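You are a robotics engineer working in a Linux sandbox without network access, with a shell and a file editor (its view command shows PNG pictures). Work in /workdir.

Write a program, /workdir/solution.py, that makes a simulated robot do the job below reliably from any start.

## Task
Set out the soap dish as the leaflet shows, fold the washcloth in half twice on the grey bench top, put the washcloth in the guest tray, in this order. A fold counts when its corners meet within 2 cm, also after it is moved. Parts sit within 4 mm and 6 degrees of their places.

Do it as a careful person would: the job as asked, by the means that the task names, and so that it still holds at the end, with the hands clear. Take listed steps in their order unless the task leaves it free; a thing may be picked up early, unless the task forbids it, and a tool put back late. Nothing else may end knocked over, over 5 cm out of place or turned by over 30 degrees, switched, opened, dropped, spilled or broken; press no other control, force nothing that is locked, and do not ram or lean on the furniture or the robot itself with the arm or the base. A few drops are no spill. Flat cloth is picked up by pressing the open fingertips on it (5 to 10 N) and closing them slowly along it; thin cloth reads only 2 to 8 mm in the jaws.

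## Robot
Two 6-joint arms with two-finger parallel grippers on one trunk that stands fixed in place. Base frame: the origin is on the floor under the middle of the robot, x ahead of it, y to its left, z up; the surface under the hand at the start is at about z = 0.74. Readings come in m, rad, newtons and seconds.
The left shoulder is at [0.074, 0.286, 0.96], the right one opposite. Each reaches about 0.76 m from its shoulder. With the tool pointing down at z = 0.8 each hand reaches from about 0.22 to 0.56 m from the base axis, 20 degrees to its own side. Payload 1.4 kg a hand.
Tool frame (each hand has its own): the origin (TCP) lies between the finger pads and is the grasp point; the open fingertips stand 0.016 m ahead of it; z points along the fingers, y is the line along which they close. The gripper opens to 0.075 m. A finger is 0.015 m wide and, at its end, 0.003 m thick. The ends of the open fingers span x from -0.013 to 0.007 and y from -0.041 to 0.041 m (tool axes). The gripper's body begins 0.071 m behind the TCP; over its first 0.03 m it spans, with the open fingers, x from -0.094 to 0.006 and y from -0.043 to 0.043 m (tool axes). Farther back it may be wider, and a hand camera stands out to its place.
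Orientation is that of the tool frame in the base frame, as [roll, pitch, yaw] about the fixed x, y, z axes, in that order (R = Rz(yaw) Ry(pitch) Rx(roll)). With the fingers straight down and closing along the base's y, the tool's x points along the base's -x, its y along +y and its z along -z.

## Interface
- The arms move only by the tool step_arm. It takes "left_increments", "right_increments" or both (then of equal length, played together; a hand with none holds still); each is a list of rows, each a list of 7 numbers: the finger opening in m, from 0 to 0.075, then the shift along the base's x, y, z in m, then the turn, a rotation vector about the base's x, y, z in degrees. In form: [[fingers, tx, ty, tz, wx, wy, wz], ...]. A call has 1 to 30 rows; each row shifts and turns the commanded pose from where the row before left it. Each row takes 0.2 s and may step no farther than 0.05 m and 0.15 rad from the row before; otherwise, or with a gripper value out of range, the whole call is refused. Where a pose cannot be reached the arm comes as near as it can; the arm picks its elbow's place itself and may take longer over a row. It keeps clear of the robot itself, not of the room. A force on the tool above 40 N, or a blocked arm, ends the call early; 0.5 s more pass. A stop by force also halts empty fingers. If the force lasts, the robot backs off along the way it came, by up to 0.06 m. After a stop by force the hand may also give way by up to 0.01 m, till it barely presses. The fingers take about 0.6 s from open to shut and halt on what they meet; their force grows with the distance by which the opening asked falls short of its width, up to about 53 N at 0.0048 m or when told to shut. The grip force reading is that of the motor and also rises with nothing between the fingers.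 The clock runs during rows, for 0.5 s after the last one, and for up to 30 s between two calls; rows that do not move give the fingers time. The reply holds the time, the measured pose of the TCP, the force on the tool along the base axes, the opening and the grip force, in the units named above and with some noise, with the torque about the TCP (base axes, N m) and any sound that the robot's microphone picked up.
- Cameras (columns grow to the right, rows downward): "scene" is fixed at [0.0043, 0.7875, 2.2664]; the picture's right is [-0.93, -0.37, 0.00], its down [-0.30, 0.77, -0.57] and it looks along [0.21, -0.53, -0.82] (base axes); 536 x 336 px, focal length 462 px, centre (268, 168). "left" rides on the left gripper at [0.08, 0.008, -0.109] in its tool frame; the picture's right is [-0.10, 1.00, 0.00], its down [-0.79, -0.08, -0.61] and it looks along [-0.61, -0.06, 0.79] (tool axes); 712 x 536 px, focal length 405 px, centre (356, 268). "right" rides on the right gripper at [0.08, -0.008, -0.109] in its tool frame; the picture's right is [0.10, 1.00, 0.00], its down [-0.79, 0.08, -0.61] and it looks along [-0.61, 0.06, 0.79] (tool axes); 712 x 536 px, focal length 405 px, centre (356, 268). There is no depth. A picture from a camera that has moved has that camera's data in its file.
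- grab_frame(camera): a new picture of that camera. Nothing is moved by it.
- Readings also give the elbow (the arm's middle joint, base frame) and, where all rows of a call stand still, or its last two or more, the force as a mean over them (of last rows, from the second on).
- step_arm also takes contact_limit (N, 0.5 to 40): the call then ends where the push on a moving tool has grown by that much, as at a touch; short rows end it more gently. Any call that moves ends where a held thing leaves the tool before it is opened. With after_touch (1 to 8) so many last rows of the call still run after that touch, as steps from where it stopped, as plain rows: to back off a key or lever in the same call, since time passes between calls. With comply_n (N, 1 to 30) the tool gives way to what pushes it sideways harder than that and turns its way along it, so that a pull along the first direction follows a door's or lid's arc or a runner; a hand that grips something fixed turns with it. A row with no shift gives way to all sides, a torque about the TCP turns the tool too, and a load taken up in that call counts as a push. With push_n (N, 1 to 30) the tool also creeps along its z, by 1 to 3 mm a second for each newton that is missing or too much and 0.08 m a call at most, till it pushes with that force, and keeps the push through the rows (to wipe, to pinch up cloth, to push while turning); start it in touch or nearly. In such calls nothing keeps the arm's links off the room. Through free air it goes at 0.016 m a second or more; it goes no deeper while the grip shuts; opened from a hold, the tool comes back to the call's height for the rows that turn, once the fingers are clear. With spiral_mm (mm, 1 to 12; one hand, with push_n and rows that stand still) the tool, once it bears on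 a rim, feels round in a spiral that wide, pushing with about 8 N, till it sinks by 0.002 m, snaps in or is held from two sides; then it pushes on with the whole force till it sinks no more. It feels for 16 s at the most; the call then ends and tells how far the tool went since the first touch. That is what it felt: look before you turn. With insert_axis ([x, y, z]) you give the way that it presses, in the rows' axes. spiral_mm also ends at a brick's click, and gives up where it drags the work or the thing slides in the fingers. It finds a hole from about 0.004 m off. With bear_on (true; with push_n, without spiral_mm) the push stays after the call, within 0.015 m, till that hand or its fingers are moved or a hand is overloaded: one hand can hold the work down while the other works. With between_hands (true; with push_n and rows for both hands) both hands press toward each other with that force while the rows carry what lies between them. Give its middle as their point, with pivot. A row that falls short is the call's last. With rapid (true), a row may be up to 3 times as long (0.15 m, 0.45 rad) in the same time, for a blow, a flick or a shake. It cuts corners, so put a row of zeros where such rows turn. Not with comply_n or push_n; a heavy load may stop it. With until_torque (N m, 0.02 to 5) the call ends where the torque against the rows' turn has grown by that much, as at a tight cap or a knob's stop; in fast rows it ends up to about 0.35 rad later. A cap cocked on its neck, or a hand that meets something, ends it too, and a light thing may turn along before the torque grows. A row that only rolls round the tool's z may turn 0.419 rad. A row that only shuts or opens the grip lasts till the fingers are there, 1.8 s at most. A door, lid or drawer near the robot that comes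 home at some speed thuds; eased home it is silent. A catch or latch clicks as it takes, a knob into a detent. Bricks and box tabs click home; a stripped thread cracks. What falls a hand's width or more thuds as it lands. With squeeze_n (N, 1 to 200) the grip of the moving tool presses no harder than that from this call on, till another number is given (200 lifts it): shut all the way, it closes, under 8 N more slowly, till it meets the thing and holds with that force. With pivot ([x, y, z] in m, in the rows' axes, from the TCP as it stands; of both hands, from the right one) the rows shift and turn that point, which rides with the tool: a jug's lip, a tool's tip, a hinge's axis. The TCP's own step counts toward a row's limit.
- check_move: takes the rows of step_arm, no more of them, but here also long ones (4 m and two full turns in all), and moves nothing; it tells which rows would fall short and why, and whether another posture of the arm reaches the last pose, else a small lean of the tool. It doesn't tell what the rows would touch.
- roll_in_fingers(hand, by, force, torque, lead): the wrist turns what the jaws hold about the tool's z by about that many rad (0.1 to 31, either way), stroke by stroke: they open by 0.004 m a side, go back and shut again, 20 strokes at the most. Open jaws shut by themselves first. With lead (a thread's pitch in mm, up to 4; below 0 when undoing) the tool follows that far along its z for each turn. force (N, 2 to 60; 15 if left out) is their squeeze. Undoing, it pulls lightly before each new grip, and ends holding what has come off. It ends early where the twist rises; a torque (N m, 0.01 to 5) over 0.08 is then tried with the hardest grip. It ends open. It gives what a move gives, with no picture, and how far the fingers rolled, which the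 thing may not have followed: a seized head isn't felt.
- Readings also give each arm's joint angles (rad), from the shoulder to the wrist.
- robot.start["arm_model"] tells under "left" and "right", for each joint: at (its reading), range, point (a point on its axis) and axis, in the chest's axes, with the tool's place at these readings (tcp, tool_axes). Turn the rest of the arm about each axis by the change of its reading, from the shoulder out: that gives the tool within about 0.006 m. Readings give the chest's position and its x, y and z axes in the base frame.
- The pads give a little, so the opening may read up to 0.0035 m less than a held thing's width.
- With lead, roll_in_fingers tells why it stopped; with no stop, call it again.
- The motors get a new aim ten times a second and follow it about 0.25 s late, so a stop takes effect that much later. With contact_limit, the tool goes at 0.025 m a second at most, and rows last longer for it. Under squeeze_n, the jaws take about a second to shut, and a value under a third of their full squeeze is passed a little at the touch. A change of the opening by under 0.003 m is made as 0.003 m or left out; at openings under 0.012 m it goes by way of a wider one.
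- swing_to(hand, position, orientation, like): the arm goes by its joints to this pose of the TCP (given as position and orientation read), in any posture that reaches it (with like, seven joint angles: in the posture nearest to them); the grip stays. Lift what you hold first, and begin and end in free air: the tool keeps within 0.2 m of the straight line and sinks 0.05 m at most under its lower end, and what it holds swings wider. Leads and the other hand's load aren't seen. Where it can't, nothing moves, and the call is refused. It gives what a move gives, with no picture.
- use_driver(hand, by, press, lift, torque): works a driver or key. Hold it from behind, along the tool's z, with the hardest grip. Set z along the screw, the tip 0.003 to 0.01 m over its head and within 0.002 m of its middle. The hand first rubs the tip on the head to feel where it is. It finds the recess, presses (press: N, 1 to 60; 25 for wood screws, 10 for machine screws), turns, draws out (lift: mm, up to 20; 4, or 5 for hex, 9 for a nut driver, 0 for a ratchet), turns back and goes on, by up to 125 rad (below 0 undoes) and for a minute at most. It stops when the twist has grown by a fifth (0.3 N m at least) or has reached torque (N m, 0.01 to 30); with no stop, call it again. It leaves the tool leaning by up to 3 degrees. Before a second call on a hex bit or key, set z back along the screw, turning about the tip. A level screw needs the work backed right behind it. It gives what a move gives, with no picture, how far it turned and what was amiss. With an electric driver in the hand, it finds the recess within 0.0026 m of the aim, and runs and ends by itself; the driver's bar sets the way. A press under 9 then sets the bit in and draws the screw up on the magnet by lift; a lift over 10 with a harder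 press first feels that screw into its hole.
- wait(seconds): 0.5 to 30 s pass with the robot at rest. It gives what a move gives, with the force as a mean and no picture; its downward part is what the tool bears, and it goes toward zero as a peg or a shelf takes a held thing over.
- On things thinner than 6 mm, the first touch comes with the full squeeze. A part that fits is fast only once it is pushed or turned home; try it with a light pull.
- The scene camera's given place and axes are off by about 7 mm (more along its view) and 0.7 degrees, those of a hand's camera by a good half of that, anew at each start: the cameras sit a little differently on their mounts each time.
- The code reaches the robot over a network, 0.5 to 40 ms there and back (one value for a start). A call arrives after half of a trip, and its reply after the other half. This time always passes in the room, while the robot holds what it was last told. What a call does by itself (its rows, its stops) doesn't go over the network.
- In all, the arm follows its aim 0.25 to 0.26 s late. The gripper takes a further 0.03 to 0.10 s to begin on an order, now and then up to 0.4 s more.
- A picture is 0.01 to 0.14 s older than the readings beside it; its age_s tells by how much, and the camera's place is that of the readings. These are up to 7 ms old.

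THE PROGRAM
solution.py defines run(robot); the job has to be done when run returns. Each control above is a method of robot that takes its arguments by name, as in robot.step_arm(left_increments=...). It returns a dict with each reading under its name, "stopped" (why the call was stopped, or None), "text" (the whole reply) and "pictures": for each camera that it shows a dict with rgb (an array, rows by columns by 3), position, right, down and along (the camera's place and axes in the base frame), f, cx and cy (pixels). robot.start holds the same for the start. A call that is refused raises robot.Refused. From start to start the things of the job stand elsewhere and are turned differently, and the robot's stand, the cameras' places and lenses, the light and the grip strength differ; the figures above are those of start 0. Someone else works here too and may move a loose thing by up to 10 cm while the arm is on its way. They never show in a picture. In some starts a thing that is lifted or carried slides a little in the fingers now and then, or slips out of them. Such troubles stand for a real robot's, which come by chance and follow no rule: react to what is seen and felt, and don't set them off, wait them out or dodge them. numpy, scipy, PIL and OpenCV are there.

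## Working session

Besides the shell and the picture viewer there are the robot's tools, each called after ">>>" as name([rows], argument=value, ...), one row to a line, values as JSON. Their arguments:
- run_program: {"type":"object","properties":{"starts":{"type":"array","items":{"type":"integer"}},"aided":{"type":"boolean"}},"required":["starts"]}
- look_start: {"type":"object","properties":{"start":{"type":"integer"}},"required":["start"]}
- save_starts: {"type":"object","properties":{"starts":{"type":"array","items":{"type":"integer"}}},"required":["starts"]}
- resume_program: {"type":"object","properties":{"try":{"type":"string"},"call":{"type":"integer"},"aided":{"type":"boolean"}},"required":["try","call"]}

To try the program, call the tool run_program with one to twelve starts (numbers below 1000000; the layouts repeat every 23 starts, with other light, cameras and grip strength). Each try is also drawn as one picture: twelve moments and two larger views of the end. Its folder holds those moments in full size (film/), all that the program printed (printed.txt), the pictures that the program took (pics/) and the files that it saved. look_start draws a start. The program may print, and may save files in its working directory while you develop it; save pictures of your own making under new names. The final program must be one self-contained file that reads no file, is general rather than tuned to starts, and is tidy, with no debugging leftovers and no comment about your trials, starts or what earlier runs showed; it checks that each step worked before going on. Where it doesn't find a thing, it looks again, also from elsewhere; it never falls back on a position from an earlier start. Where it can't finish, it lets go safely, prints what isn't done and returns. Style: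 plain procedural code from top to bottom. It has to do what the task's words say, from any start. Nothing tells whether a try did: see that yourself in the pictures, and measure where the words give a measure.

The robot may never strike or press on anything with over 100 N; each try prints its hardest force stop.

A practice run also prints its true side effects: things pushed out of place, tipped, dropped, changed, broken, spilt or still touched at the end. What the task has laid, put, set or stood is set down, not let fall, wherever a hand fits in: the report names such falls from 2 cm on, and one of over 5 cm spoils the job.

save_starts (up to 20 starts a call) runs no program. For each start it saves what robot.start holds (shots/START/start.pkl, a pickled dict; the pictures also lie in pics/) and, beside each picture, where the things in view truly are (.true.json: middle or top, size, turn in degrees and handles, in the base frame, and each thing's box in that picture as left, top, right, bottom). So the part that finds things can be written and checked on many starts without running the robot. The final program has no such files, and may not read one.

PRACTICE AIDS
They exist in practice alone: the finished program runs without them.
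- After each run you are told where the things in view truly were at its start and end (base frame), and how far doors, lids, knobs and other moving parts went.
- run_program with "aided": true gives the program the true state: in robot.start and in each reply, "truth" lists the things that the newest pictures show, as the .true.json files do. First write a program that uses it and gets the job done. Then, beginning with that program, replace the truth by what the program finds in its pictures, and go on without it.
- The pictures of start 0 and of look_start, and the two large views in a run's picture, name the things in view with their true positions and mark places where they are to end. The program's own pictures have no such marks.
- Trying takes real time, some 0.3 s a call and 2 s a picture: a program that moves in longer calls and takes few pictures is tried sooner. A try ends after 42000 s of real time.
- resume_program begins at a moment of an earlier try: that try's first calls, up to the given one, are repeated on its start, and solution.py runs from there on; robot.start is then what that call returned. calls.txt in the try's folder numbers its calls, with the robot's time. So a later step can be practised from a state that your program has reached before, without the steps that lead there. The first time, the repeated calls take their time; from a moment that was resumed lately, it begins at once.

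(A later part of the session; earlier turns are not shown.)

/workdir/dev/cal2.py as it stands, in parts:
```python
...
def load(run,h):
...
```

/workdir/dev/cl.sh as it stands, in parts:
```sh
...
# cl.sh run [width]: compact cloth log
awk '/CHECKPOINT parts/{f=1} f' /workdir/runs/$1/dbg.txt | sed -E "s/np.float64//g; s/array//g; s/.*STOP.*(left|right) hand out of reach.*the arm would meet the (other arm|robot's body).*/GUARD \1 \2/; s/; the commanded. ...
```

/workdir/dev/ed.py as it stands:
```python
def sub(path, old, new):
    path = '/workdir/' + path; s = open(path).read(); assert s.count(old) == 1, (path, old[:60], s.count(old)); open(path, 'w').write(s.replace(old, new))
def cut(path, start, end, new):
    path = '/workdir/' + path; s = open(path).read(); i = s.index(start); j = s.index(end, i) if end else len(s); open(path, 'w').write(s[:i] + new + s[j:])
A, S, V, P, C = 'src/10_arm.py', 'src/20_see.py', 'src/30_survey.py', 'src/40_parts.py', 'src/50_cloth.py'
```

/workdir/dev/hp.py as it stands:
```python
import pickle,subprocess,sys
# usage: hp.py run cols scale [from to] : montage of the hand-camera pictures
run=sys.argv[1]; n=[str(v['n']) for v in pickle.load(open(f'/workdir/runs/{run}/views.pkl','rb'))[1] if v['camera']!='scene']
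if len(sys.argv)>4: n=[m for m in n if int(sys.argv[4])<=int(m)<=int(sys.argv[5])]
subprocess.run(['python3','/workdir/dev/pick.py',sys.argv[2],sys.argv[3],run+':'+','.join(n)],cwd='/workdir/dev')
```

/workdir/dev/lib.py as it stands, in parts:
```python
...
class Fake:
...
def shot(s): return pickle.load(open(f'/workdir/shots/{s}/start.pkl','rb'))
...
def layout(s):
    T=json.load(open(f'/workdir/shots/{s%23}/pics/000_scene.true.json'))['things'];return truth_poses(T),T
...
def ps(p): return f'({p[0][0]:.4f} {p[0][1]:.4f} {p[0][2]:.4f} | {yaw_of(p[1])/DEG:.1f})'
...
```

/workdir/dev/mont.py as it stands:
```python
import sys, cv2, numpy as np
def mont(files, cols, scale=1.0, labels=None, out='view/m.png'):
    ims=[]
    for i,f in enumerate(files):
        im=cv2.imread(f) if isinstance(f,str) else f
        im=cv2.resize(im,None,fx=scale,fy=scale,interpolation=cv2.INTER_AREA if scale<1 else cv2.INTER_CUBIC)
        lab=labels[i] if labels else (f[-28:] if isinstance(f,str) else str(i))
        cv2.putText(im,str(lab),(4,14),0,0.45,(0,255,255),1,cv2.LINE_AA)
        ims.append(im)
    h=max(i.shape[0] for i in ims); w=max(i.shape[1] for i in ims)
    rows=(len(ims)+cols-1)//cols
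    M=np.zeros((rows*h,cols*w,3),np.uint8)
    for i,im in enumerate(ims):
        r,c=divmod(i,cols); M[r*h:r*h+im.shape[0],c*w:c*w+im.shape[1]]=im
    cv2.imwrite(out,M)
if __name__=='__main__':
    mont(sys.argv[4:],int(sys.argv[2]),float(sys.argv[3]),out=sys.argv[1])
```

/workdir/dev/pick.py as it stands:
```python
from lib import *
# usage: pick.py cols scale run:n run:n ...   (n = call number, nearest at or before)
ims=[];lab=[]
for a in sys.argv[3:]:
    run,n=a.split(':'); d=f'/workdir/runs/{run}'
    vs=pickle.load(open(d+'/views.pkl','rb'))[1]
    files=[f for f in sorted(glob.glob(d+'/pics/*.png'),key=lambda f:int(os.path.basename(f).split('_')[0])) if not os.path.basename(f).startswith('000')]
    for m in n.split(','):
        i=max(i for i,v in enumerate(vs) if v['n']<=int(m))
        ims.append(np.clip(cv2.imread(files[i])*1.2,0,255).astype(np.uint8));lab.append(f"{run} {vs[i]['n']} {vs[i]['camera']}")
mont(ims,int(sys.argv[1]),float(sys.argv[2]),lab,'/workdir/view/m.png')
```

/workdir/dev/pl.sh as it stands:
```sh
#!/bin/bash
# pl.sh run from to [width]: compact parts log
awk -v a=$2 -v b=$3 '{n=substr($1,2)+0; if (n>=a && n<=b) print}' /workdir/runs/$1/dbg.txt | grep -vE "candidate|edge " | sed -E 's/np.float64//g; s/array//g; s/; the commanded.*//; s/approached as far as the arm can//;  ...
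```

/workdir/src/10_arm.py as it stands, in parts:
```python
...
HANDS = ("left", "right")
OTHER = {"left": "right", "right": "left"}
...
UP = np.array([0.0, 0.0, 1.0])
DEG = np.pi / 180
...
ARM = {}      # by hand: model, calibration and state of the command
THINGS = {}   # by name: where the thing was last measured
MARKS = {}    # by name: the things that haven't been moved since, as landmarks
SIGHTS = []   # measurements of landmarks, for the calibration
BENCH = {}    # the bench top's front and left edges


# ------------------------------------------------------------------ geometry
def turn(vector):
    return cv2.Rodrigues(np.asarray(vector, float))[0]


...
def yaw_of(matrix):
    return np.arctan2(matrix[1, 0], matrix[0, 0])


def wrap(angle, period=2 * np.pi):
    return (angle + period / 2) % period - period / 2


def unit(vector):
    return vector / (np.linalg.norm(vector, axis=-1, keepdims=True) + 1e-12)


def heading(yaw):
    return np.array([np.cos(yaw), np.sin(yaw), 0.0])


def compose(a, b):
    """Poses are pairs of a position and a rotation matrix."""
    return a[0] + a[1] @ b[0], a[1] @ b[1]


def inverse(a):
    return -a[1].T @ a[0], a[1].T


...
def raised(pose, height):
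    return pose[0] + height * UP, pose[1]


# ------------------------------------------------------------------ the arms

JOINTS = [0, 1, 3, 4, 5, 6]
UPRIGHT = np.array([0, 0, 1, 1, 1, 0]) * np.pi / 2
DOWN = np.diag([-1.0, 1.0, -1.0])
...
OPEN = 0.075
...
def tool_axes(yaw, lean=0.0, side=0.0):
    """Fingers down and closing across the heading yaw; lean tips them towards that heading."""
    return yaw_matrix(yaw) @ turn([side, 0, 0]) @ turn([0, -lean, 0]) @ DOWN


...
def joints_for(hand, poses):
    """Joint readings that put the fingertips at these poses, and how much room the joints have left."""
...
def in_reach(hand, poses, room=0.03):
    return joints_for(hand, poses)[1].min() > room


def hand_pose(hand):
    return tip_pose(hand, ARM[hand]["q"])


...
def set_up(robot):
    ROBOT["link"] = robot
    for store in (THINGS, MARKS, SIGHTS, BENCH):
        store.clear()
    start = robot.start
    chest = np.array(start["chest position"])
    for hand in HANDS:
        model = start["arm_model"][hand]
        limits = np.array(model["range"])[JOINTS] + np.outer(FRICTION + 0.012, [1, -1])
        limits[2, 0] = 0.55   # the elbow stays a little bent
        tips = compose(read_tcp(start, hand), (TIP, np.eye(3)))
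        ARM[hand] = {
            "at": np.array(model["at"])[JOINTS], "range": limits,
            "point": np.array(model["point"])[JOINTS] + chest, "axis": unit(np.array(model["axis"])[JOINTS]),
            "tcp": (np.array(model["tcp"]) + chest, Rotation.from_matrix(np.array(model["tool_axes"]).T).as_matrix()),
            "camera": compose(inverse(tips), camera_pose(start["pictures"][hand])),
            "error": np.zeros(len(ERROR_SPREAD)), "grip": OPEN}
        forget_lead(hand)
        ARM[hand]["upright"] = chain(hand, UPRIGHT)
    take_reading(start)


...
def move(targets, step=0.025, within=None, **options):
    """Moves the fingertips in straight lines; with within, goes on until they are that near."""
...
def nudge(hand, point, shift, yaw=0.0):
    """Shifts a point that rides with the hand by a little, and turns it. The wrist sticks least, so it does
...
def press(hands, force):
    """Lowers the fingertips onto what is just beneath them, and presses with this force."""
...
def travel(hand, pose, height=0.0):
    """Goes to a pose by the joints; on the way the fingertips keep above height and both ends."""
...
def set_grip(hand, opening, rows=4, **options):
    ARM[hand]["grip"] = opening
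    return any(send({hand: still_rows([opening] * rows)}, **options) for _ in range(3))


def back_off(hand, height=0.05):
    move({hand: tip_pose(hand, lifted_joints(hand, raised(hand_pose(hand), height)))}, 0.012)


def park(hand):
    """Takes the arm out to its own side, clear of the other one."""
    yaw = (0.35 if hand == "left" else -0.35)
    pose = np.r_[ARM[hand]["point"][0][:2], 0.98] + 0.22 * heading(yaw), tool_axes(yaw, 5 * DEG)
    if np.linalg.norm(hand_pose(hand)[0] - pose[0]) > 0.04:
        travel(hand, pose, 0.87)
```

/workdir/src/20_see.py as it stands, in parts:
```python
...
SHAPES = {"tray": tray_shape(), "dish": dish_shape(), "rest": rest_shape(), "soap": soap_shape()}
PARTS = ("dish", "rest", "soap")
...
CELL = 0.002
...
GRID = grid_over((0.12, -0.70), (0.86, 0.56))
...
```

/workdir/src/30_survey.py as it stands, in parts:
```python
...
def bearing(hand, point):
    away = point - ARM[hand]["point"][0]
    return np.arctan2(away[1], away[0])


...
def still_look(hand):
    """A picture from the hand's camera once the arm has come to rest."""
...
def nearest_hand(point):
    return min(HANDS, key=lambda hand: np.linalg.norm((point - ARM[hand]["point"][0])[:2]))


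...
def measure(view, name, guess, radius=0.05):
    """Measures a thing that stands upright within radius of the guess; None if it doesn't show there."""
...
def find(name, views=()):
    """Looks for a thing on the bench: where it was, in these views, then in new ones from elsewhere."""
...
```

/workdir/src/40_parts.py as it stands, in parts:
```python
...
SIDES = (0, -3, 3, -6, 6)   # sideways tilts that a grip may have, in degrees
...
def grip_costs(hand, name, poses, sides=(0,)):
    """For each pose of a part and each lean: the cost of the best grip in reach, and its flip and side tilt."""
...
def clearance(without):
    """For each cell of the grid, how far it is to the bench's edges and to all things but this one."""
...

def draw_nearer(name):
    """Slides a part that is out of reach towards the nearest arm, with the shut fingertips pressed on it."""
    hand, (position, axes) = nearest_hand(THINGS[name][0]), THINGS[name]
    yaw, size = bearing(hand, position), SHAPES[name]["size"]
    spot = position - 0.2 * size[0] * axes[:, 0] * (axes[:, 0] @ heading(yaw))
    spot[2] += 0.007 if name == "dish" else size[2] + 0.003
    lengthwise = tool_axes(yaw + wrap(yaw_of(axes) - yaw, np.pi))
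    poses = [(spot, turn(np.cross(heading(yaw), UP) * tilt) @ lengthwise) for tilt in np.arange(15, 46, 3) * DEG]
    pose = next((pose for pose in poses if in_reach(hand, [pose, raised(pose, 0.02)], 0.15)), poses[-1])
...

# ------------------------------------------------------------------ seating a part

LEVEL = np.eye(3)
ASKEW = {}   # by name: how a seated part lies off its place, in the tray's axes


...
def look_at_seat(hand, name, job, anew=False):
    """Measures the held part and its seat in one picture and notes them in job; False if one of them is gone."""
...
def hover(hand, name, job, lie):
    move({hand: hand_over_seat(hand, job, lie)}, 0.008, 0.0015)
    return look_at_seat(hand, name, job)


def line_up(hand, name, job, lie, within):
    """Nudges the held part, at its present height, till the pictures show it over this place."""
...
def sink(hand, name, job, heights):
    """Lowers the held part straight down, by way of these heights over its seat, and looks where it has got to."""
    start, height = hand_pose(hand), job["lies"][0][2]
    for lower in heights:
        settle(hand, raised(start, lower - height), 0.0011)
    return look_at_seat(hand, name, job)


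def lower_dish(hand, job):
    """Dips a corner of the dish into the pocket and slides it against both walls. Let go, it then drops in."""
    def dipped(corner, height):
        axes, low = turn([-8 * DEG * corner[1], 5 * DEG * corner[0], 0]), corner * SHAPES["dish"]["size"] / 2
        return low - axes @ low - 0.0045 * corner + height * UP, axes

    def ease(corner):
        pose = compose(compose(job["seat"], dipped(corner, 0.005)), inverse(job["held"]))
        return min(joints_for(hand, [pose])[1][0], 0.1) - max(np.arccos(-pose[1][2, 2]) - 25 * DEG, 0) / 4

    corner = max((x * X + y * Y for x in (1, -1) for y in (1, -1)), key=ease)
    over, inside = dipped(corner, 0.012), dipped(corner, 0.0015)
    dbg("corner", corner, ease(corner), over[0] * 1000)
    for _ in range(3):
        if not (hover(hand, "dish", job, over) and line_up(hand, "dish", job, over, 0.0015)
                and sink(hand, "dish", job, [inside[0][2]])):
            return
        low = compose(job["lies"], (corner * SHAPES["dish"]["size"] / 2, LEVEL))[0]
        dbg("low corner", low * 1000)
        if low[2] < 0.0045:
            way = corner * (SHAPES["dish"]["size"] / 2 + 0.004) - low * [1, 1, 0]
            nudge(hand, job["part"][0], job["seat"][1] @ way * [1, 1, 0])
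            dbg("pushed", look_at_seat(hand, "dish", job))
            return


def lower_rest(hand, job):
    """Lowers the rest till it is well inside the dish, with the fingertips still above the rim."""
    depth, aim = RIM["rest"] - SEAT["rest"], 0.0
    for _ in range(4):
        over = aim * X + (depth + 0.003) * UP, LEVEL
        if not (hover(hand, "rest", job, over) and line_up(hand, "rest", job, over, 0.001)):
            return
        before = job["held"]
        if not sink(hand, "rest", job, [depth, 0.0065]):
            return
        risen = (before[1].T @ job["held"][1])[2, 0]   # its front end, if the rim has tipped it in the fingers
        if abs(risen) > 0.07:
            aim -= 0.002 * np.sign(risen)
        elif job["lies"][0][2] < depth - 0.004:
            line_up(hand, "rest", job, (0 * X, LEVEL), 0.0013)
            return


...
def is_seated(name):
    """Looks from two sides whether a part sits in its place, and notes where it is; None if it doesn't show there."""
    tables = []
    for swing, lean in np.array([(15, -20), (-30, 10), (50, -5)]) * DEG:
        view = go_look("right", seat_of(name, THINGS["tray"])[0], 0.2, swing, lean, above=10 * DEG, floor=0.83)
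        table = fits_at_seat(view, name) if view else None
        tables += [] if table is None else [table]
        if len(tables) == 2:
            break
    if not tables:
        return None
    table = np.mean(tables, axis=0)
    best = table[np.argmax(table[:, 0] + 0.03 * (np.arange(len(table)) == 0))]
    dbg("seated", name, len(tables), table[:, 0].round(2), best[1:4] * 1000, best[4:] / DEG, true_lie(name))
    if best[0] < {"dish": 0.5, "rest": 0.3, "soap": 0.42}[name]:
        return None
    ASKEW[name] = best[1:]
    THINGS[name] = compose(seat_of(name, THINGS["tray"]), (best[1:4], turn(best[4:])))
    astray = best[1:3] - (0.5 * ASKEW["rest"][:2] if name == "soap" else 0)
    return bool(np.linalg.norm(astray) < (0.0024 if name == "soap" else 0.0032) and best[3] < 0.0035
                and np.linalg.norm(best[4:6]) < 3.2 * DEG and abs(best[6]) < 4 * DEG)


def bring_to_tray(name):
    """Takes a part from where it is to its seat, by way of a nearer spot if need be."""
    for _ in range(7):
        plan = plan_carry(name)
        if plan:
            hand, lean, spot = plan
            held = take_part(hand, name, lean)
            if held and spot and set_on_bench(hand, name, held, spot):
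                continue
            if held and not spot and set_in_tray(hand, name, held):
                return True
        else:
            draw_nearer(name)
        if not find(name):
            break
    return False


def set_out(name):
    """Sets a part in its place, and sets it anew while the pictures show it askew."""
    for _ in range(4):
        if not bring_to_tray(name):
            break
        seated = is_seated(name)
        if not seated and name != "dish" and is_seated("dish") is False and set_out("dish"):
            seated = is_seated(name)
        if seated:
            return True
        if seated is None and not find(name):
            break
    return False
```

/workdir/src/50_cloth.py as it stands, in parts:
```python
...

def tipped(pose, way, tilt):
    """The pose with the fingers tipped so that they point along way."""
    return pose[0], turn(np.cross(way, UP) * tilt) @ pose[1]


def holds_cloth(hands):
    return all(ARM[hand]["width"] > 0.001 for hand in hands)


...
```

```bash
cd /workdir && for s in 3 5 7 9 10 11 2 4 13 15 16 18; do echo "== $s"; grep -E "seated (rest|soap|dish)|Error|STOP|SOUND" runs/018_start$s/dbg.txt | awk -v m=$(grep "CHECKPOINT parts" runs/018_start$s/dbg.txt | awk '{print $5}') -v d=$(grep "CHECKPOINT dish" runs/018_start$s/dbg.txt | awk '{print $5}') '{n=substr($1,2)+0; if ((n<=m && (n>d || $2!="seated")) ) print}' | sed -E 's/([0-9]\.[0-9])[0-9]*( |\])/\1\2/g; s/ +/ /g; s/\[ /[/g; s/seated //; s/; the commanded.*//' | cut -c1-135; done
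```

```text
== 3
[213] rest 2 [0.5 0.2 0.4 0.2 0.2 0.2] [0.4 -1.2 -0.3] [0.3 -0.8 -0.2] TRUE [1. -1. 0.] yaw 0.0 tilt 0
[275] soap 2 [0.5 0.5 0.5 0.6 0.5 0.6] [0.7 0.1 -0.1 ] [-0.0 0.0 0.1] TRUE [0.6 1.2 0. ] yaw 0.0 tilt 0
== 5
[308] rest 2 [0.5 0.1 0.3 0.3 0.2 0.2] [-1.5 -1.1 -0.8] [-0.0 0.3 -0.2] TRUE [-2.6 -1.4 0. ] yaw 0.0 tilt 0
[379] soap 2 [0.7 0.7 0.6 0.7 0.7 0.6] [-2.3 0.4 0.0] [0.4 -0.1 1.5] TRUE [-3. 0.6 0. ] yaw 1.0 tilt 0
== 7
[106] STOP stopped in row 5 (left hand): the held thing left the tool
[407] rest 2 [0.2 0.1 0.1 0.1 0.2 0.2 ] [-2.8 -1.9 0.8] [0.7 -0.1 1.2] TRUE [-1.1 -18.8 8. ] yaw 0.0 tilt 0
[413] dish 2 [0.3 0.4 0.4 0.3 0.2 0.4] [-1.6 -5.1 5.4] [-7.6 -0.3 1.0] TRUE [0.1 -20.7 8. ] yaw 1.0 tilt 0
KeyError: 'rest'
== 9
[234] rest 2 [0.6 0.1 0.2 0.3 0.2 0.2] [0.9 -1.1 -0.6] [0.2 1.3 0.2] TRUE [-0.1 -1.9 0. ] yaw 0.0 tilt 0
[299] soap 2 [0.7 0.7 0.6 0.6 0.7 0.7] [-1.2 -2.2 -0.2] [-0.1 -1.0 -1.0] TRUE [-1.8 -2.9 0. ] yaw 0.0 tilt 0
[305] dish 2 [0.5 0.4 0.5 0.4 0.4 0.3] [0.5 -0.1 0.1] [0.4 -0.0 -0.2] TRUE [0.3 -0.5 0. ] yaw 0.0 tilt 0
[360] soap 2 [0.7 0.7 0.6 0.7 0.5 0.6] [-2.0 -1.2 -0.7] [0.0 -0.8 -0.5] TRUE [-2.3 -2. 0. ] yaw 0.0 tilt 0
[366] dish 2 [0.6 0.5 0.4 0.4 0.4 0.3] [0.5 -0.2 -0.0] [0.2 0.0 -0.1] TRUE [0.3 -0.5 0. ] yaw 0.0 tilt 0
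[415] soap 2 [0.6 0.6 0.6 0.6 0.7 0.6] [-1.5 -0.9 -0.3] [0.0 -1.0 -0.4] TRUE [-1.9 -0.7 0. ] yaw 0.0 tilt 0
== 10
[194] rest 2 [0.3 0.1 0.2 0.3 0.3 0.2] [-1.5 -0.4 -1.1] [-0.2 -0.2 0.2] TRUE [-2.2 0.9 0. ] yaw 1.0 tilt 0
[266] soap 2 [0.7 0.7 0.7 0.7 0.7 0.7] [-1.7 1.4 0.3] [0.1 -0.0 0.1] TRUE [-2.4 1.8 0. ] yaw 1.0 tilt 0
== 11
[197] rest 2 [0.6 0.2 0.2 0.3 0.2 0.2] [-0.4 0.1 -0.3] [0.4 1.1 -0.3 ] TRUE [-0.3 1.1 0. ] yaw -1.0 tilt 0
[265] soap 2 [0.7 0.7 0.7 0.7 0.8 0.7] [-1.1 0.6 -0.1] [0.1 -0.6 -0.3] TRUE [-0.3 1.1 0. ] yaw -1.0 tilt 0
== 2
KeyError: 'rest'
== 4
[214] STOP None ["right hand out of reach, approached as far as the arm can: row 1 (row 1: the arm can't take that pose from this postu
[393] rest 2 [0.6 0.2 0.4 0.4 0.3 0.3] [-1.5 -2.5 0.6] [-0.1 0.0 0.2] TRUE [-2.1 -3.3 0. ] yaw 0.0 tilt 0
[437] soap 2 [0.6 0.6 0.4 0.7 0.5 0.6] [-6.6 -0.9 -0.1] [0.3 -0.0 -0.2] TRUE [-7.7 -1.4 0. ] yaw 0.0 tilt 0
[443] dish 2 [0.7 0.6 0.5 0.6 0.5 0.5] [-0.4 0.0 0.5] [-0.3 0.3 -0.4 ] TRUE [-0.6 -1. 0. ] yaw 0.0 tilt 0
[492] soap 2 [0.7 0.7 0.8 0.7 0.8 0.7] [-0.7 -1.1 1.0] [0.7 0.0 0.3] TRUE [-1.4 -2.1 0. ] yaw 1.0 tilt 0
== 13
[252] rest 2 [0.6 0.1 0.4 0.2 0.2 0.3] [0.2 0.7 -0.2] [-0.6 -0.1 0.0] TRUE [-1.1 0.9 0. ] yaw 0.0 tilt 0
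[305] soap 2 [0.7 0.7 0.6 0.6 0.6 0.7 ] [-1.6 0.3 -0.5] [-0.5 0.3 -1.1] TRUE [-3.3 0.4 0. ] yaw 0.0 tilt 0
== 15
[288] rest 2 [0.4 0.2 0.3 0.3 0.3 0.3] [-0.4 0.6 0.1] [0.0 -0.8 0.6] TRUE [-0.5 -0. 0. ] yaw 1.0 tilt 0
[362] soap 2 [0.7 0.7 0.7 0.6 0.7 0.8 ] [1.3 0.2 0.2] [-0.4 0.3 -0.1] TRUE [1.5 -0.6 0. ] yaw 0.0 tilt 0
== 16
[212] rest 2 [0.4 0.3 0.4 0.3 0.2 0.2] [-1.3 0.6 -0.2] [-0.1 -1.4 -0.2] TRUE [-2. 0.1 0. ] yaw 0.0 tilt 0
[261] soap 2 [0.6 0.6 0.7 0.6 0.6 0.7] [4.1 -0.0 -0.1] [-0.4 0.6 0.7] TRUE [4. 0.5 0. ] yaw 1.0 tilt 0
[267] dish 2 [0.7 0.7 0.6 0.7 0.7 0.7] [0.1 1.3 1.9] [5.8 0.3 0.0] TRUE [0. 0.2 0. ] yaw 0.0 tilt 0
[308] dish 2 [0.5 0.7 0.4 0.6 0.4 0.5] [-1.5 0.0 7.0] [0.6 2.0 0.4] TRUE [-1. 0.2 0. ] yaw 0.0 tilt 5
[347] dish 2 [0.4 0.6 0.4 0.5 0.3 0.4] [-1.5 0.7 7.4] [0.3 0.6 -0.0] TRUE [-1.1 1.2 0. ] yaw 0.0 tilt 5
[396] dish 2 [0.5 0.6 0.6 0.5 0.4 0.5] [-0.4 -0.1 3.6] [0.4 -3.9 0.2] TRUE [0. 0.2 0. ] yaw 0.0 tilt 0
[433] dish 2 [0.5 0.6 0.5 0.5 0.4 0.6] [-0.9 0.2 3.2] [0.8 -0.1 0.0 ] TRUE [0. 0.2 0. ] yaw 0.0 tilt 0
[439] soap 2 [0.1 0.1 0.3 0.2 0.1 0.3] [-0.3 -3.2 -0.2] [-0.0 -0.0 -0.0] TRUE [61.1 15.5 -18. ] yaw 3.0 tilt 19
== 18
[126] STOP stopped in row 6 (right hand): the held thing left the tool
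[384] rest 2 [0.4 0.2 0.4 0.2 0.2 0.2] [-0.2 -0.1 1.0] [0.1 -0.5 -0.7] TRUE [-1.8 -0.9 0. ] yaw -1.0 tilt 0
[451] soap 2 [0.7 0.7 0.7 0.4 0.7 0.7] [4.0 -0.0 -1.8] [-0.2 -0.0 0.2] TRUE [4.9 -0.3 0. ] yaw 0.0 tilt 0
[457] dish 2 [0.6 0.7 0.6 0.7 0.5 0.5 ] [-0.9 -0.2 7.0] [-0.6 0.8 0.1] TRUE [-0.4 -1.2 0. ] yaw 0.0 tilt 0
[501] dish 2 [0.3 0.4 0.3 0.4 0.4 0.4] [-3.5 -2.2 6.2] [0.0 5.3 0.7] TRUE [-2.1 -2.3 0. ] yaw 1.0 tilt 10
[673] soap 2 [0.4 0.4 0.4 0.4 0.4 0.4] [-2.3 2.9 0.8] [-0.3 0.1 0.0] TRUE [2.2 4. 1. ] yaw 1.0 tilt 9
[679] dish 2 [0.4 0.6 0.4 0.5 0.3 0.4] [-1.8 -1.3 8.6] [-2.6 1.9 1.3 ] TRUE [-1.8 -0.9 0. ] yaw 1.0 tilt 9
[721] dish 2 [0.7 0.7 0.6 0.7 0.5 0.7] [-0.1 0.2 0.3 ] [-0.8 0. 0.0] TRUE [0.8 0.7 0. ] yaw 0.0 tilt 0
[727] soap 2 [0.7 0.7 0.7 0.6 0.6 0.2] [2.1 3.5 -0.8 ] [-0.4 0.1 -3.0 ] TRUE [3.1 4.5 0. ] yaw -3.0 tilt 0
[773] soap 2 [0.7 0.7 0.7 0.6 0.7 0.7] [0.7 0.1 -0.3 ] [-0.3 -0.0 -0.5] TRUE [1.6 1.2 0. ] yaw -1.0 tilt 0
```

```bash
cd /workdir && dev/pl.sh 018_start2 138 253 170 | grep -vE "fits|take rest" | head -60
```

```text
[138] CHECKPOINT dish call 138 cpu 22.5476
[138] plan rest [(inf, 'right', -20, None), (inf, 'left', -20, '(0.3 -0.2 0.7 | 0.0)'), (inf, 'right', -20, '(0.3 -0.2 0.7 | 0.0)')]
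[147] draw rest right 30.0 (0.6 -0.0 0.7 | 142.4) [0.6 -0.0 0.7] [0.4 0.2 -0.8]
[148] drawn (0.5 -0.0 0.7 | 143.5)
[253] CHECKPOINT rest call 253 cpu 31.5041
[253] plan soap [(inf, 'right', -20, None), (8.6, 'left', -5, '(0.3 -0.1 0.7 | 30.0)'), (inf, 'right', -20, '(0.3 -0.2 0.7 | 0.0)')]
```

```bash
cd /workdir && sed -n '/CHECKPOINT dish/,/CHECKPOINT rest/p' runs/018_start2/dbg.txt | cut -c1-140 | head -24; cd dev && python3 hp.py 018_start2 4 0.55 139 160; awk '$1>=141 && $1<=150' ../runs/018_start2/force.txt
```

```text
[138] CHECKPOINT dish call 138 cpu 22.5476
[138] plan rest [(inf, 'right', -20, None), (inf, 'left', -20, '(0.3400 -0.2200 0.7400 | 0.0)'), (inf, 'right', -20, '(0.3400 -0.2200 0.7400
[141] fits rest right [(0.76, 108), (0.75, 114)]
[147] draw rest right 30.0000 (0.6134 -0.0075 0.7623 | 142.4) [ 0.614  -0.0057  0.7645] [ 0.4847  0.2485 -0.8387]
[148] drawn (0.5656 -0.0655 0.7441 | 143.5)
[153] fits rest right [(0.11, 131), (0.15, 131), (0.11, 101)]
[174] candidate rest 0.4493 (0.6020 -0.0400 0.7400 | 138.0)
[174] candidate rest 0.4001 (0.4760 -0.1600 0.7400 | 162.0)
[174] candidate rest 0.3277 (0.4140 -0.2360 0.7400 | 66.0)
[174] candidate rest 0.3109 (0.4400 -0.1780 0.7400 | 60.0)
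[177] fits rest right [(0.15, 134), (0.13, 101), (0.14, 84)]
[180] fits rest right [(0.05, 164), (0.12, 146), (0.03, 128)]
[183] fits rest right [(0.13, 157), (0.08, 142), (0.14, 144)]
[186] fits rest right [(0.17, 160), (0.12, 149), (0.12, 144)]
[207] candidate rest 0.4800 (0.6000 -0.0340 0.7400 | 144.0)
[207] candidate rest 0.3354 (0.5880 -0.2060 0.7400 | 156.0)
[207] candidate rest 0.3254 (0.3960 -0.2800 0.7400 | 66.0)
[207] candidate rest 0.2995 (0.4500 -0.1680 0.7400 | 60.0)
[210] fits rest right [(0.17, 136), (0.18, 123), (0.08, 85)]
[213] fits rest right [(0.03, 147), (0.01, 133), (0.03, 116)]
[216] fits rest right [(0.19, 151), (0.05, 164), (0.04, 74)]
[219] fits rest right [(0.19, 159), (0.1, 146), (0.16, 141)]
[240] candidate rest 0.4885 (0.6020 -0.0460 0.7400 | 138.0)
[240] candidate rest 0.3839 (0.4740 -0.1600 0.7400 | 156.0)
142 235.2 ('r', [-0.0, -1.0, 0.0], [0.43, 0.98, 1.08, 0.56, 1.53, 1.03], 0.0)
143 237.2 ('r', [-7.0, -3.0, 0.0], [0.44, 1.17, 0.89, 0.54, 1.53, 1.04], 0.0)
144 238.1 ('r', [-6.0, -2.0, 2.0], [0.44, 1.18, 0.89, 0.53, 1.53, 1.04], 0.0)
145 239.2 ('r', [1.0, -0.0, 2.0], [0.44, 1.18, 0.91, 0.5, 1.54, 1.04], 0.0)
146 239.9 ('r', [-4.0, -3.0, 6.0], [0.44, 1.18, 0.91, 0.5, 1.54, 1.04], 0.0)
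147 240.7 ('r', [-6.0, -4.0, 6.0], [0.44, 1.18, 0.91, 0.5, 1.54, 1.04], 0.0)
148 244.4 ('r', [5.0, 4.0, -0.0], [0.36, 0.96, 1.42, 0.26, 1.49, 0.97], 0.0)
149 246.4 ('r', [4.0, 2.0, -1.0], [0.36, 0.8, 1.52, 0.29, 1.49, 0.97], 0.0)
150 248.3 ('r', [-2.0, -0.0, -1.0], [0.36, 0.8, 1.52, 0.29, 1.49, 0.97], 0.075)
```

View /workdir/view/m.png

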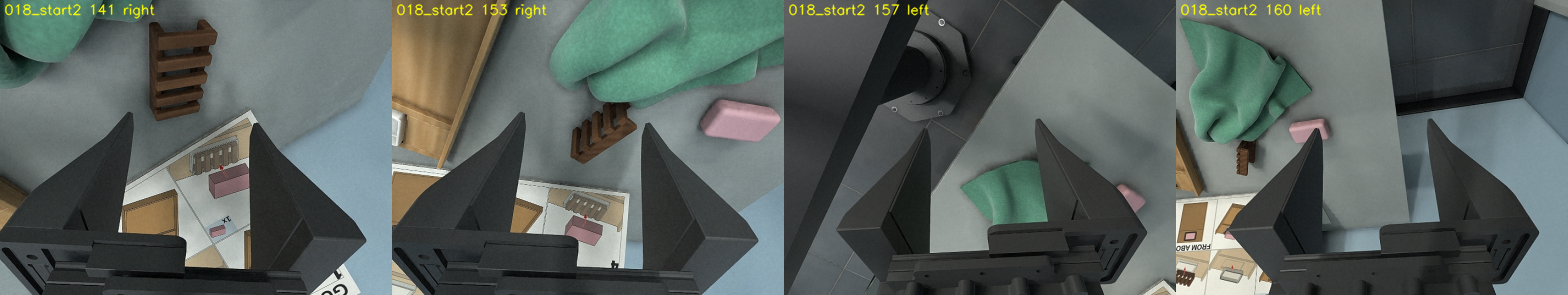

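```bash
cd /workdir && grep -A3 -E "\] draw " runs/01[68]_start*/dbg.txt | grep -E "draw|fits" | sed -E 's/runs.//; s/.dbg.txt//; s/([0-9]\.[0-9]{3})[0-9]*/\1/g; s/ +/ /g' | cut -c1-150; cat > /tmp/r1.py <<'E'
import sys; sys.path.insert(0,'/workdir/dev')
exec(open('/workdir/dev/lib.py').read())
def dbg(*a): pass
set_up(Fake(shot(0)))
for s in range(23):
    P,T=layout(s); out=[]
    for n in PARTS:
        if n not in P: out.append(n+'?'); continue
        c={h:grip_costs(h,n,[P[n]],SIDES)[0][0].min() for h in HANDS}
        if min(c.values())>4.5:
            h=nearest_hand(P[n][0]); b=bearing(h,P[n][0])
            out.append(f"{n} {ps(P[n])} cost {min(c.values()):.1f} d {[round(float(np.linalg.norm((P[n][0]-ARM[h]['point'][0])[:2])),3) for h in HANDS]} rel {[round(wrap(yaw_of(P[n][1])-bearing(h,P[n][0]),np.pi)/DEG) for h in HANDS]}")
    if out: print(s,out)
E
python3 /tmp/r1.py
```

```text
016_start0:[288] draw soap left 42.000 -10.000 (0.639 0.020 0.773 | 154.9) [0.639 0.020 0.772]
016_start0-[289] drawn (0.588 0.057 0.773 | 155.1)
016_start1:[173] draw rest left 33.000 -20.000 (0.626 0.048 0.767 | 156.6) [0.626 0.045 0.766]
016_start1-[174] drawn (0.580 0.088 0.767 | 156.4)
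016_start15:[153] draw rest left 45.000 10.000 (0.684 0.082 0.767 | 161.2) [0.687 0.081 0.768]
016_start15-[154] drawn (0.619 0.095 0.767 | 161.8)
016_start17:[203] draw rest right 33.000 30.000 (0.610 -0.032 0.765 | -154.6) [ 0.617 -0.032 0.767]
016_start17-[204] drawn (0.571 -0.077 0.768 | -154.5)
016_start17:[221] draw rest right 21.000 0.000 (0.574 -0.072 0.764 | -156.6) [ 0.577 -0.071 0.764]
016_start17-[222] drawn (0.522 -0.094 0.767 | -156.4)
016_start2:[223] draw rest right 36.000 30.000 (0.610 -0.002 0.766 | -152.7) [ 0.612 -0.003 0.766]
016_start2-[224] drawn (0.570 -0.050 0.766 | -152.5)
016_start4:[915] draw rest left 30.000 0.000 (0.652 0.236 0.750 | 174.0) [0.657 0.234 0.766]
016_start4-[916] drawn (0.590 0.242 0.751 | 174.2)
016_start6:[174] draw rest left 24.000 0.000 (0.588 0.101 0.751 | 159.5) [0.599 0.096 0.765]
016_start6-[175] drawn (0.530 0.123 0.750 | 159.2)
018_start15:[217] draw rest left 10.000 (0.687 0.084 0.770 | -170.8) [0.688 0.082 0.768] [ 0.671 -0.223 -0.707]
018_start15-[218] drawn (0.619 0.097 0.767 | -170.4)
018_start15-[223] fits rest left [(0.72, 114), (0.73, 115), (0.38, 91)]
018_start15-[226] fits rest left [(0.79, 95), (0.77, 95), (0.37, 115)]
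018_start18:[246] draw rest left 0.000 (0.582 0.089 0.743 | 79.6) [0.593 0.085 0.763] [ 0.286 -0.114 -0.951]
018_start18-[247] drawn (0.531 0.110 0.743 | 79.2)
018_start18-[252] fits rest left [(0.0, 138), (0.1, 80), (0.05, 92)]
018_start18:[291] draw rest left -50.000 (0.637 0.124 0.765 | 78.7) [0.637 0.126 0.765] [ 0.388 -0.119 -0.913]
018_start18-[292] drawn (0.617 0.172 0.767 | 76.7)
018_start18-[297] fits rest left [(0.37, 132), (0.48, 132), (0.35, 127)]
018_start18-[300] fits rest left [(0.58, 126), (0.6, 125), (0.06, 107)]
018_start18:[308] draw rest left 0.000 (0.619 0.162 0.766 | 78.8) [0.620 0.164 0.765] [ 0.300 -0.073 -0.951]
018_start18-[309] drawn (0.560 0.177 0.767 | 78.4)
018_start18-[314] fits rest left [(0.49, 139), (0.45, 139), (0.08, 106)]
018_start18-[317] fits rest left [(0.72, 138), (0.68, 138), (0.12, 104)]
018_start18:[394] draw soap right 20.000 (0.652 -0.045 0.769 | 140.5) [ 0.652 -0.045 0.767] [ 0.542 0.226 -0.809 ]
018_start18-[395] drawn (0.605 -0.085 0.770 | 140.1)
018_start18-[400] fits soap right [(0.75, 52), (0.69, 52), (0.13, 52)]
018_start18-[403] fits soap right [(0.62, 52), (0.67, 52), (0.2, 49)]
018_start2:[147] draw rest right 30.000 (0.613 -0.007 0.762 | 142.4) [ 0.614 -0.005 0.764] [ 0.484 0.248 -0.838]
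018_start2-[148] drawn (0.565 -0.065 0.744 | 143.5)
018_start2-[153] fits rest right [(0.11, 131), (0.15, 131), (0.11, 101)]
018_start4:[276] draw rest left 0.000 (0.658 0.231 0.766 | 85.7) [0.658 0.232 0.766 ] [ 0.356 -0.038 -0.933]
018_start4-[277] drawn (0.596 0.238 0.768 | 85.6)
018_start4-[282] fits rest left [(0.45, 141), (0.43, 141), (0.23, 143)]
018_start4-[285] fits rest left [(0.64, 143), (0.65, 143), (0.33, 136)]
018_start4:[294] draw rest left 0.000 (0.606 0.238 0.766 | 85.4) [0.603 0.238 0.765] [ 0.257 -0.027 -0.965]
018_start4-[295] drawn (0.547 0.243 0.767 | 85.2)
018_start4-[300] fits rest left [(0.5, 151), (0.49, 151), (0.27, 131)]
018_start4-[303] fits rest left [(0.69, 143), (0.63, 142), (0.03, 119)]
0 ['soap (0.6370 0.0250 0.7400 | 18.0) cost inf d [0.639, 0.662] rel [43, -11]']
1 ['rest (0.6330 0.0490 0.7400 | -159.0) cost inf d [0.625, 0.671] rel [45, -10]']
4 ['rest (0.6640 0.2300 0.7400 | -94.0) cost inf d [0.608, 0.803] rel [-87, 45]']
6 ['rest (0.5870 0.1000 0.7400 | 71.0) cost inf d [0.564, 0.662] rel [-88, 34]']
15 ['rest (0.6950 0.0810 0.7400 | 3.0) cost inf d [0.672, 0.74] rel [22, -28]']
17 ['rest (0.6220 -0.0360 0.7400 | -60.0) cost inf d [0.655, 0.621] rel [-29, -85]']
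18 ['rest (0.5960 0.0840 0.7400 | 80.0) cost inf d [0.578, 0.659] rel [-78, 44]', 'soap (0.6590 -0.0510 0.7400 | -34.0) cost inf d [0.694, 0.649] rel [-4, -57]']
22 ['dish (0.6270 0.3350 0.7400 | -98.0) cost inf d [0.568, 0.851] rel [78, 34]']
```

```bash
cd /workdir && awk '$1>=236 && $1<=248' runs/018_start18/force.txt; awk '$1>=286 && $1<=293' runs/018_start18/force.txt; sed -n '/CHECKPOINT dish/,/CHECKPOINT rest/p' runs/018_start18/dbg.txt | cut -c1-140 | head -8; cd dev; python3 hp.py 018_start18 3 0.7 236 256
```

```text
236 358.9 ('r', [3.0, -0.0, 1.0], [-0.34, -0.14, 1.87, 1.27, 1.6, 0.01], 0.0749)
237 365.5 ('l', [-4.0, 2.0, 0.0], [0.44, 1.04, 0.87, 0.91, 1.55, -1.29], 0.0749)
238 366.3 ('l', [-4.0, 3.0, 0.0], [0.44, 1.04, 0.87, 0.91, 1.55, -1.29], 0.0749)
240 370.6 ('l', [-4.0, 1.0, 1.0], [0.44, 1.04, 0.85, 0.91, 1.55, -1.29], 0.0)
241 372.5 ('l', [-5.0, 4.0, 1.0], [0.45, 1.18, 0.8, 0.84, 1.56, -1.28], 0.0)
242 373.4 ('l', [-6.0, 3.0, 0.0], [0.45, 1.18, 0.8, 0.84, 1.55, -1.28], 0.0)
243 374.3 ('l', [-6.0, 3.0, 0.0], [0.45, 1.18, 0.79, 0.86, 1.54, -1.28], 0.0)
244 375.4 ('l', [-0.0, 1.0, 2.0], [0.45, 1.19, 0.81, 0.84, 1.55, -1.28], 0.0)
245 376.3 ('l', [1.0, -0.0, 3.0], [0.45, 1.22, 0.83, 0.83, 1.55, -1.27], 0.0)
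246 377.0 ('l', [-2.0, 1.0, 4.0], [0.45, 1.22, 0.83, 0.83, 1.55, -1.27], 0.0)
247 380.7 ('l', [5.0, -2.0, 1.0], [0.47, 0.88, 1.52, 0.37, 1.56, -1.26], 0.0)
248 382.9 ('l', [-0.0, 1.0, -2.0], [0.47, 0.8, 1.42, 0.62, 1.56, -1.27], 0.0)
286 455.3 ('l', [-6.0, 2.0, 2.0], [0.37, 1.19, 0.82, 0.72, 1.57, -1.38], 0.0)
287 456.2 ('l', [-2.0, 0.0, 1.0], [0.37, 1.19, 0.82, 0.72, 1.58, -1.38], 0.0)
288 457.1 ('l', [-4.0, 1.0, 1.0], [0.37, 1.19, 0.82, 0.72, 1.58, -1.38], 0.0)
289 458.5 ('l', [0.0, 0.0, 2.0], [0.37, 1.2, 0.83, 0.7, 1.57, -1.38], 0.0)
290 459.2 ('l', [1.0, -1.0, 10.0], [0.37, 1.2, 0.84, 0.7, 1.56, -1.38], 0.0)
291 459.9 ('l', [-3.0, -1.0, 10.0], [0.37, 1.2, 0.84, 0.7, 1.56, -1.37], 0.0)
292 463.7 ('l', [4.0, -4.0, 4.0], [0.28, 0.98, 1.27, 0.44, 1.5, -1.47], 0.0)
293 465.8 ('l', [1.0, 0.0, -2.0], [0.29, 0.91, 1.18, 0.65, 1.53, -1.45], 0.0)
[235] CHECKPOINT dish call 235 cpu 30.1021
[235] plan rest [(inf, 'right', -20, None), (inf, 'left', -20, '(0.3200 -0.2800 0.7400 | 0.0)'), (inf, 'right', -20, '(0.3200 -0.2800 0.7400
[239] fits rest left [(0.51, 144), (0.49, 144)]
[246] draw rest left 0.0000 (0.5828 0.0897 0.7431 | 79.6) [0.5931 0.0853 0.7633] [ 0.2869 -0.1148 -0.9511]
[247] drawn (0.5316 0.1101 0.7438 | 79.2)
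[252] fits rest left [(0.0, 138), (0.1, 80), (0.05, 92)]
[272] candidate rest 0.7117 (0.6340 0.1240 0.7400 | 78.0)
[272] candidate rest 0.3672 (0.6540 -0.2300 0.7400 | 144.0)
```

View /workdir/view/m.png

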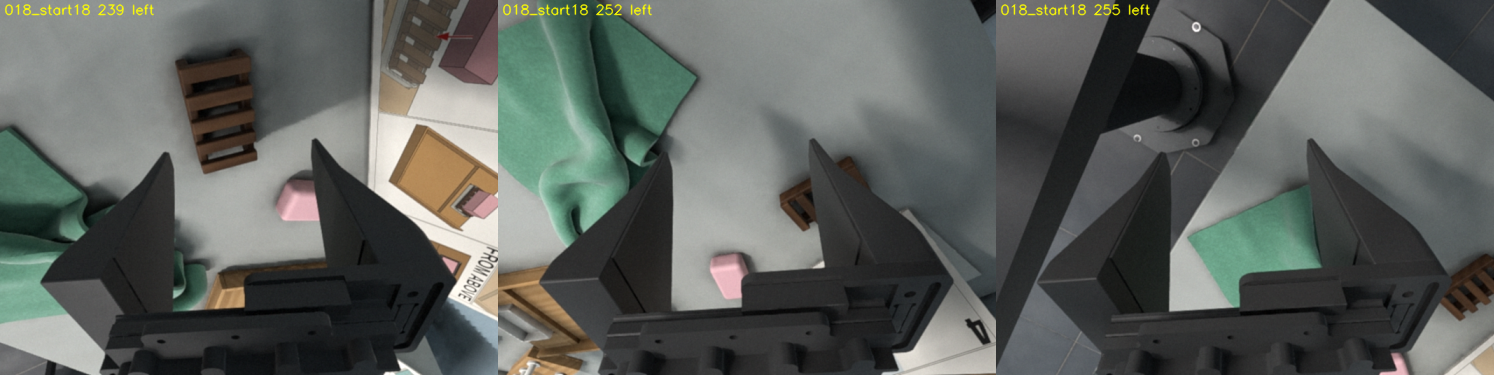

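```bash
cd /workdir && cat > /tmp/ed1.py <<'E'
import sys; sys.path.insert(0,'/workdir/dev')
from ed import *
cut(P,'def draw_nearer(name):','# ------------------------------------------------------------------ seating a part','''def draw_pose(hand, name, outwards, behind):
    """The pose of the shut fingertips behind a part or on it, and their tilt; None if that is out of reach."""
    (position, axes), size = THINGS[name], SHAPES[name]["size"]
    if behind:
        spot = position + (size[1] / 2 + 0.022) * outwards + 0.012 * UP
    else:
        spot = position - 0.2 * size[0] * axes[:, 0] * (axes[:, 0] @ outwards)
        spot[2] += 0.007 if name == "dish" else size[2] + 0.003
    yaw = bearing(hand, spot)
    for tilt in np.arange(24 if behind else 15, 47, 2) * DEG:
        pose = tipped((spot, tool_axes(yaw + wrap(yaw_of(axes) - yaw, np.pi))), heading(yaw), tilt)
        if in_reach(hand, [pose, raised(pose, 0.02)], 0.15 if tilt < 40 * DEG else 0.0):
            return pose, tilt
    return None


def plan_draw(name):
    """How to slide a part into reach: the hand, its pose, the shift, and whether it hooks behind the part.
    A pressed fingertip draws a part along its length only, since sideways it would tip it over."""
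    (position, axes), free, plans = THINGS[name], clearance(name), []
    lengths = np.array([0.04, 0.06, 0.08, 0.1])
    for angle in np.arange(0, 360, 15):
        outwards, behind = axes @ heading(angle * DEG), name != "dish" and angle % 180 == 90
        if outwards[0] < 0.2 or not (behind or name == "dish" or abs(wrap(angle, 180)) <= 30):
            continue
        ends = [(position - length * outwards, axes) for length in lengths]
        room = np.minimum.accumulate([free[tuple(((end[0][:2] - GRID[0, 0]) // CELL).astype(int))] for end in ends])
        costs = np.min([grip_costs(hand, name, ends)[0].min(1) for hand in HANDS] + [np.full(4, 12.0)], axis=0)
        costs += lengths / 0.04 + np.maximum(0.05 - room, 0) / 0.005 + 2 * abs(np.sin(angle * DEG))
        for hand in HANDS:
            start = draw_pose(hand, name, outwards, behind)
            if start and outwards @ heading(bearing(hand, position)) > 0.3:
                plans.append((costs.min() + (start[1] / (25 * DEG)) ** 2, hand, start[0],
                              -(lengths[costs.argmin()] + 0.01) * outwards, behind))
    dbg("draws", [(round(float(p[0]), 1), p[1], p[3][:2].round(3).tolist(), p[4]) for p in sorted(plans, key=lambda p: p[0])[:3]])
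    return min(plans, key=lambda plan: plan[0])[1:] if plans else None


def draw_nearer(name):
    """Slides a part that is out of reach towards the robot with the shut fingertips."""
    plan, (position, axes) = plan_draw(name), THINGS[name]
    if not plan:
        return
    hand, pose, shift, behind = plan
    park(OTHER[hand])
    ARM[hand]["grip"] = OPEN
    travel(hand, (pose[0] - (0.075 if behind else 0.045) * pose[1][:, 2] + 0.02 * UP, pose[1]), 0.85)
    found = measure(still_look(hand), name, THINGS[name], 0.02)
    if not found:
        return back_off(hand)
    pose = pose[0] + found["pose"][0] - position, pose[1]
    set_grip(hand, 0.0, 4, squeeze_n=25)
    move({hand: raised(pose, 0.022 if behind else 0.008)}, 0.01, 0.003)
    move({hand: pose}, 0.005, touching=True)
    if not behind:
        press([hand], 4)
    dbg("draw", name, hand, shift, ps(hand_pose(hand)), pose[0], pose[1][:, 2])
    end = (pose if behind else hand_pose(hand))[0] + shift
    move({hand: (end, pose[1])}, 0.005, touching=True, push=0 if behind else 4)
    dbg("drawn", ps(hand_pose(hand)))
    if behind:
        move({hand: raised((end - 0.008 * unit(shift), pose[1]), 0.02)}, 0.008)
    move({hand: (hand_pose(hand)[0] - 0.02 * pose[1][:, 2] + 0.04 * UP, pose[1])}, 0.01)
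    set_grip(hand, OPEN, 3)
    MARKS.pop(name, None)
    THINGS[name] = position + shift - 0.01 * unit(shift), axes


''')
cut(P,'def lower_dish(hand, job):','def lower_rest(hand, job):','''def lower_dish(hand, job):
    """Dips a corner of the dish into the pocket and slides it against both walls. Let go, it then drops in."""
    half = SHAPES["dish"]["size"] / 2

    def dipped(corner, height, gap=0.0045):
        axes, low = turn([-8 * DEG * corner[1], 5 * DEG * corner[0], 0]), corner * half
        return low - axes @ low - gap * corner + height * UP, axes

    def ease(corner):
        poses = [compose(compose(job["seat"], dipped(corner, 0.005, gap)), inverse(job["held"])) for gap in (0.0045, -0.006)]
        return min(*joints_for(hand, poses)[1], 0.1) - max(np.arccos(-poses[0][1][2, 2]) - 25 * DEG, 0) / 4

    def depth():
        return compose(job["lies"], (corner * half, LEVEL))[0][2]

    corner = max((x * X + y * Y for x in (1, -1) for y in (1, -1)), key=ease)
    over, inside = dipped(corner, 0.012), dipped(corner, 0.0022)
    dbg("corner", corner, ease(corner), over[0] * 1000)
    for _ in range(3):
        if not (hover(hand, "dish", job, over) and line_up(hand, "dish", job, over, 0.0015)
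                and sink(hand, "dish", job, [inside[0][2]])):
            return
        if depth() < 0.0048:
            break
    for beyond in (0.003, 0.007, 0.012):
        short = (corner * -job["lies"][0])[:2]
        dbg("low corner", depth() * 1000, short * 1000)
        if short.max() < 0.0002 or depth() > 0.0065:
            break
        way = corner * np.r_[np.maximum(short, 0) + np.where(short > 0.0002, beyond, 0.002), 0]
        nudge(hand, job["part"][0], job["seat"][1] @ way * [1, 1, 0] + (0.0025 - depth()) * UP)
        if not look_at_seat(hand, "dish", job, True):
            break


''')
cut(P,'    astray = best[1:3] - (0.5','def bring_to_tray','''    astray = best[1:3] + {"dish": 0, "rest": 0.5 * ASKEW["dish"][:2], "soap": -0.5 * ASKEW["rest"][:2]}[name]
    return bool(np.linalg.norm(astray) < {"dish": 0.0032, "rest": 0.003, "soap": 0.0024}[name] and best[3] < 0.0035
                and np.linalg.norm(best[4:6]) < 3.2 * DEG and abs(best[6]) < 4 * DEG)


''')
cut(P,'def set_out(name):',None,'''def set_out(name):
    """Sets a part in its place, and sets it anew while the pictures show it askew."""
    for _ in range(7):
        if not bring_to_tray(name):
            break
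        seated = is_seated(name)
        if seated:
            return True
        if seated is None and not find(name):
            break
    return False
''')
sub(P,'''ASKEW = {}   # by name: how a seated part lies off its place, in the tray's axes
''','')
sub(A,'''BENCH = {}    # the bench top's front and left edges
''','''BENCH = {}    # the bench top's front and left edges
ASKEW = {}    # by name: how a seated part lies off its place, in the tray's axes
''')
sub(A,'''        store.clear()
''','''        store.clear()
    ASKEW.update({name: np.zeros(6) for name in PARTS})
''')
cut(C,'def tipped(pose, way, tilt):','def holds_cloth','')
sub(A,'''    return pose[0] + height * UP, pose[1]
''','''    return pose[0] + height * UP, pose[1]


def tipped(pose, way, tilt):
    """The fingertips' pose with the fingers tipped so that they point along way."""
    return pose[0], turn(np.cross(way, UP) * tilt) @ pose[1]
''')
E
python3 /tmp/ed1.py && cat > /tmp/r2.py <<'E'
import sys; sys.path.insert(0,'/workdir/dev')
exec(open('/workdir/dev/lib.py').read())
for run in ('016_start0','016_start1','018_start15','016_start17','018_start2','018_start4','016_start6','018_start18','016_start22'):
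    a,t,m,s,b,n,tr=pickle.load(open(f'/workdir/runs/{run}/state_survey.pkl','rb'))
    ARM.clear();ARM.update(a);THINGS.clear();THINGS.update(t);BENCH.update(b)
    for h in HANDS: ARM[h]['range'][2,0]=0.55
    for n in PARTS:
        if min(grip_costs(h,n,[THINGS[n]],SIDES)[0][0].min() for h in HANDS)==np.inf:
            print(run,n,ps(THINGS[n]),end=' '); p=plan_draw(n); print('    tilt',p and round(np.arccos(-p[1][1][2,2])/DEG))
E
python3 /tmp/r2.py
```

```text
016_start0 soap (0.6490 0.0255 0.7400 | 17.6) draws [(14.5, 'left', [-0.086, -0.027], np.False_), (15.0, 'right', [-0.086, -0.027], np.False_), (15.1, 'left', [-0.076, -0.049], np.False_)]
    tilt 37
016_start1 rest (0.6426 0.0510 0.7400 | 20.6) draws [(14.4, 'left', [-0.084, -0.032], np.False_), (14.9, 'left', [-0.09, -0.009], np.False_), (15.3, 'left', [-0.073, -0.052], np.False_)]
    tilt 31
018_start15 rest (0.7087 0.0841 0.7400 | 1.9) draws [(16.4, 'left', [-0.09, -0.003], np.False_), (17.1, 'left', [-0.107, 0.025], np.False_), (17.7, 'left', [-0.105, -0.032], np.False_)]
    tilt 45
016_start17 rest (0.6212 -0.0353 0.7400 | 120.2) draws [(15.1, 'left', [-0.035, 0.061], np.False_), (15.1, 'right', [-0.064, 0.063], np.False_), (15.6, 'right', [-0.078, 0.045], np.False_)]
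    tilt 39
018_start2 rest (0.6221 -0.0119 0.7400 | 146.7) draws [(13.6, 'right', [-0.042, 0.027], np.False_), (14.0, 'left', [-0.042, 0.027], np.False_), (14.1, 'right', [-0.047, 0.016], np.False_)]
    tilt 31
018_start4 rest (0.6607 0.2358 0.7400 | 85.8) draws [(13.6, 'left', [-0.11, 0.008], np.True_), (24.7, 'left', [-0.022, 0.045], np.False_), (24.8, 'left', [-0.028, -0.041], np.False_)]
    tilt 32
016_start6 rest (0.6010 0.0965 0.7400 | 70.7) draws [(12.1, 'left', [-0.066, 0.023], np.True_), (15.2, 'right', [-0.03, -0.085], np.False_), (15.2, 'left', [-0.083, -0.072], np.False_)]
    tilt 24
018_start18 rest (0.5959 0.0853 0.7400 | 79.7) draws [(12.5, 'left', [-0.069, 0.012], np.True_), (14.6, 'right', [-0.069, 0.012], np.True_), (15.1, 'left', [-0.037, 0.104], np.False_)]
    tilt 28
018_start18 soap (0.6565 -0.0503 0.7400 | 146.0) draws [(14.7, 'right', [-0.061, -0.091], np.True_), (14.9, 'right', [-0.091, 0.061], np.False_), (15.8, 'right', [-0.104, 0.036], np.False_)]
    tilt 42
```

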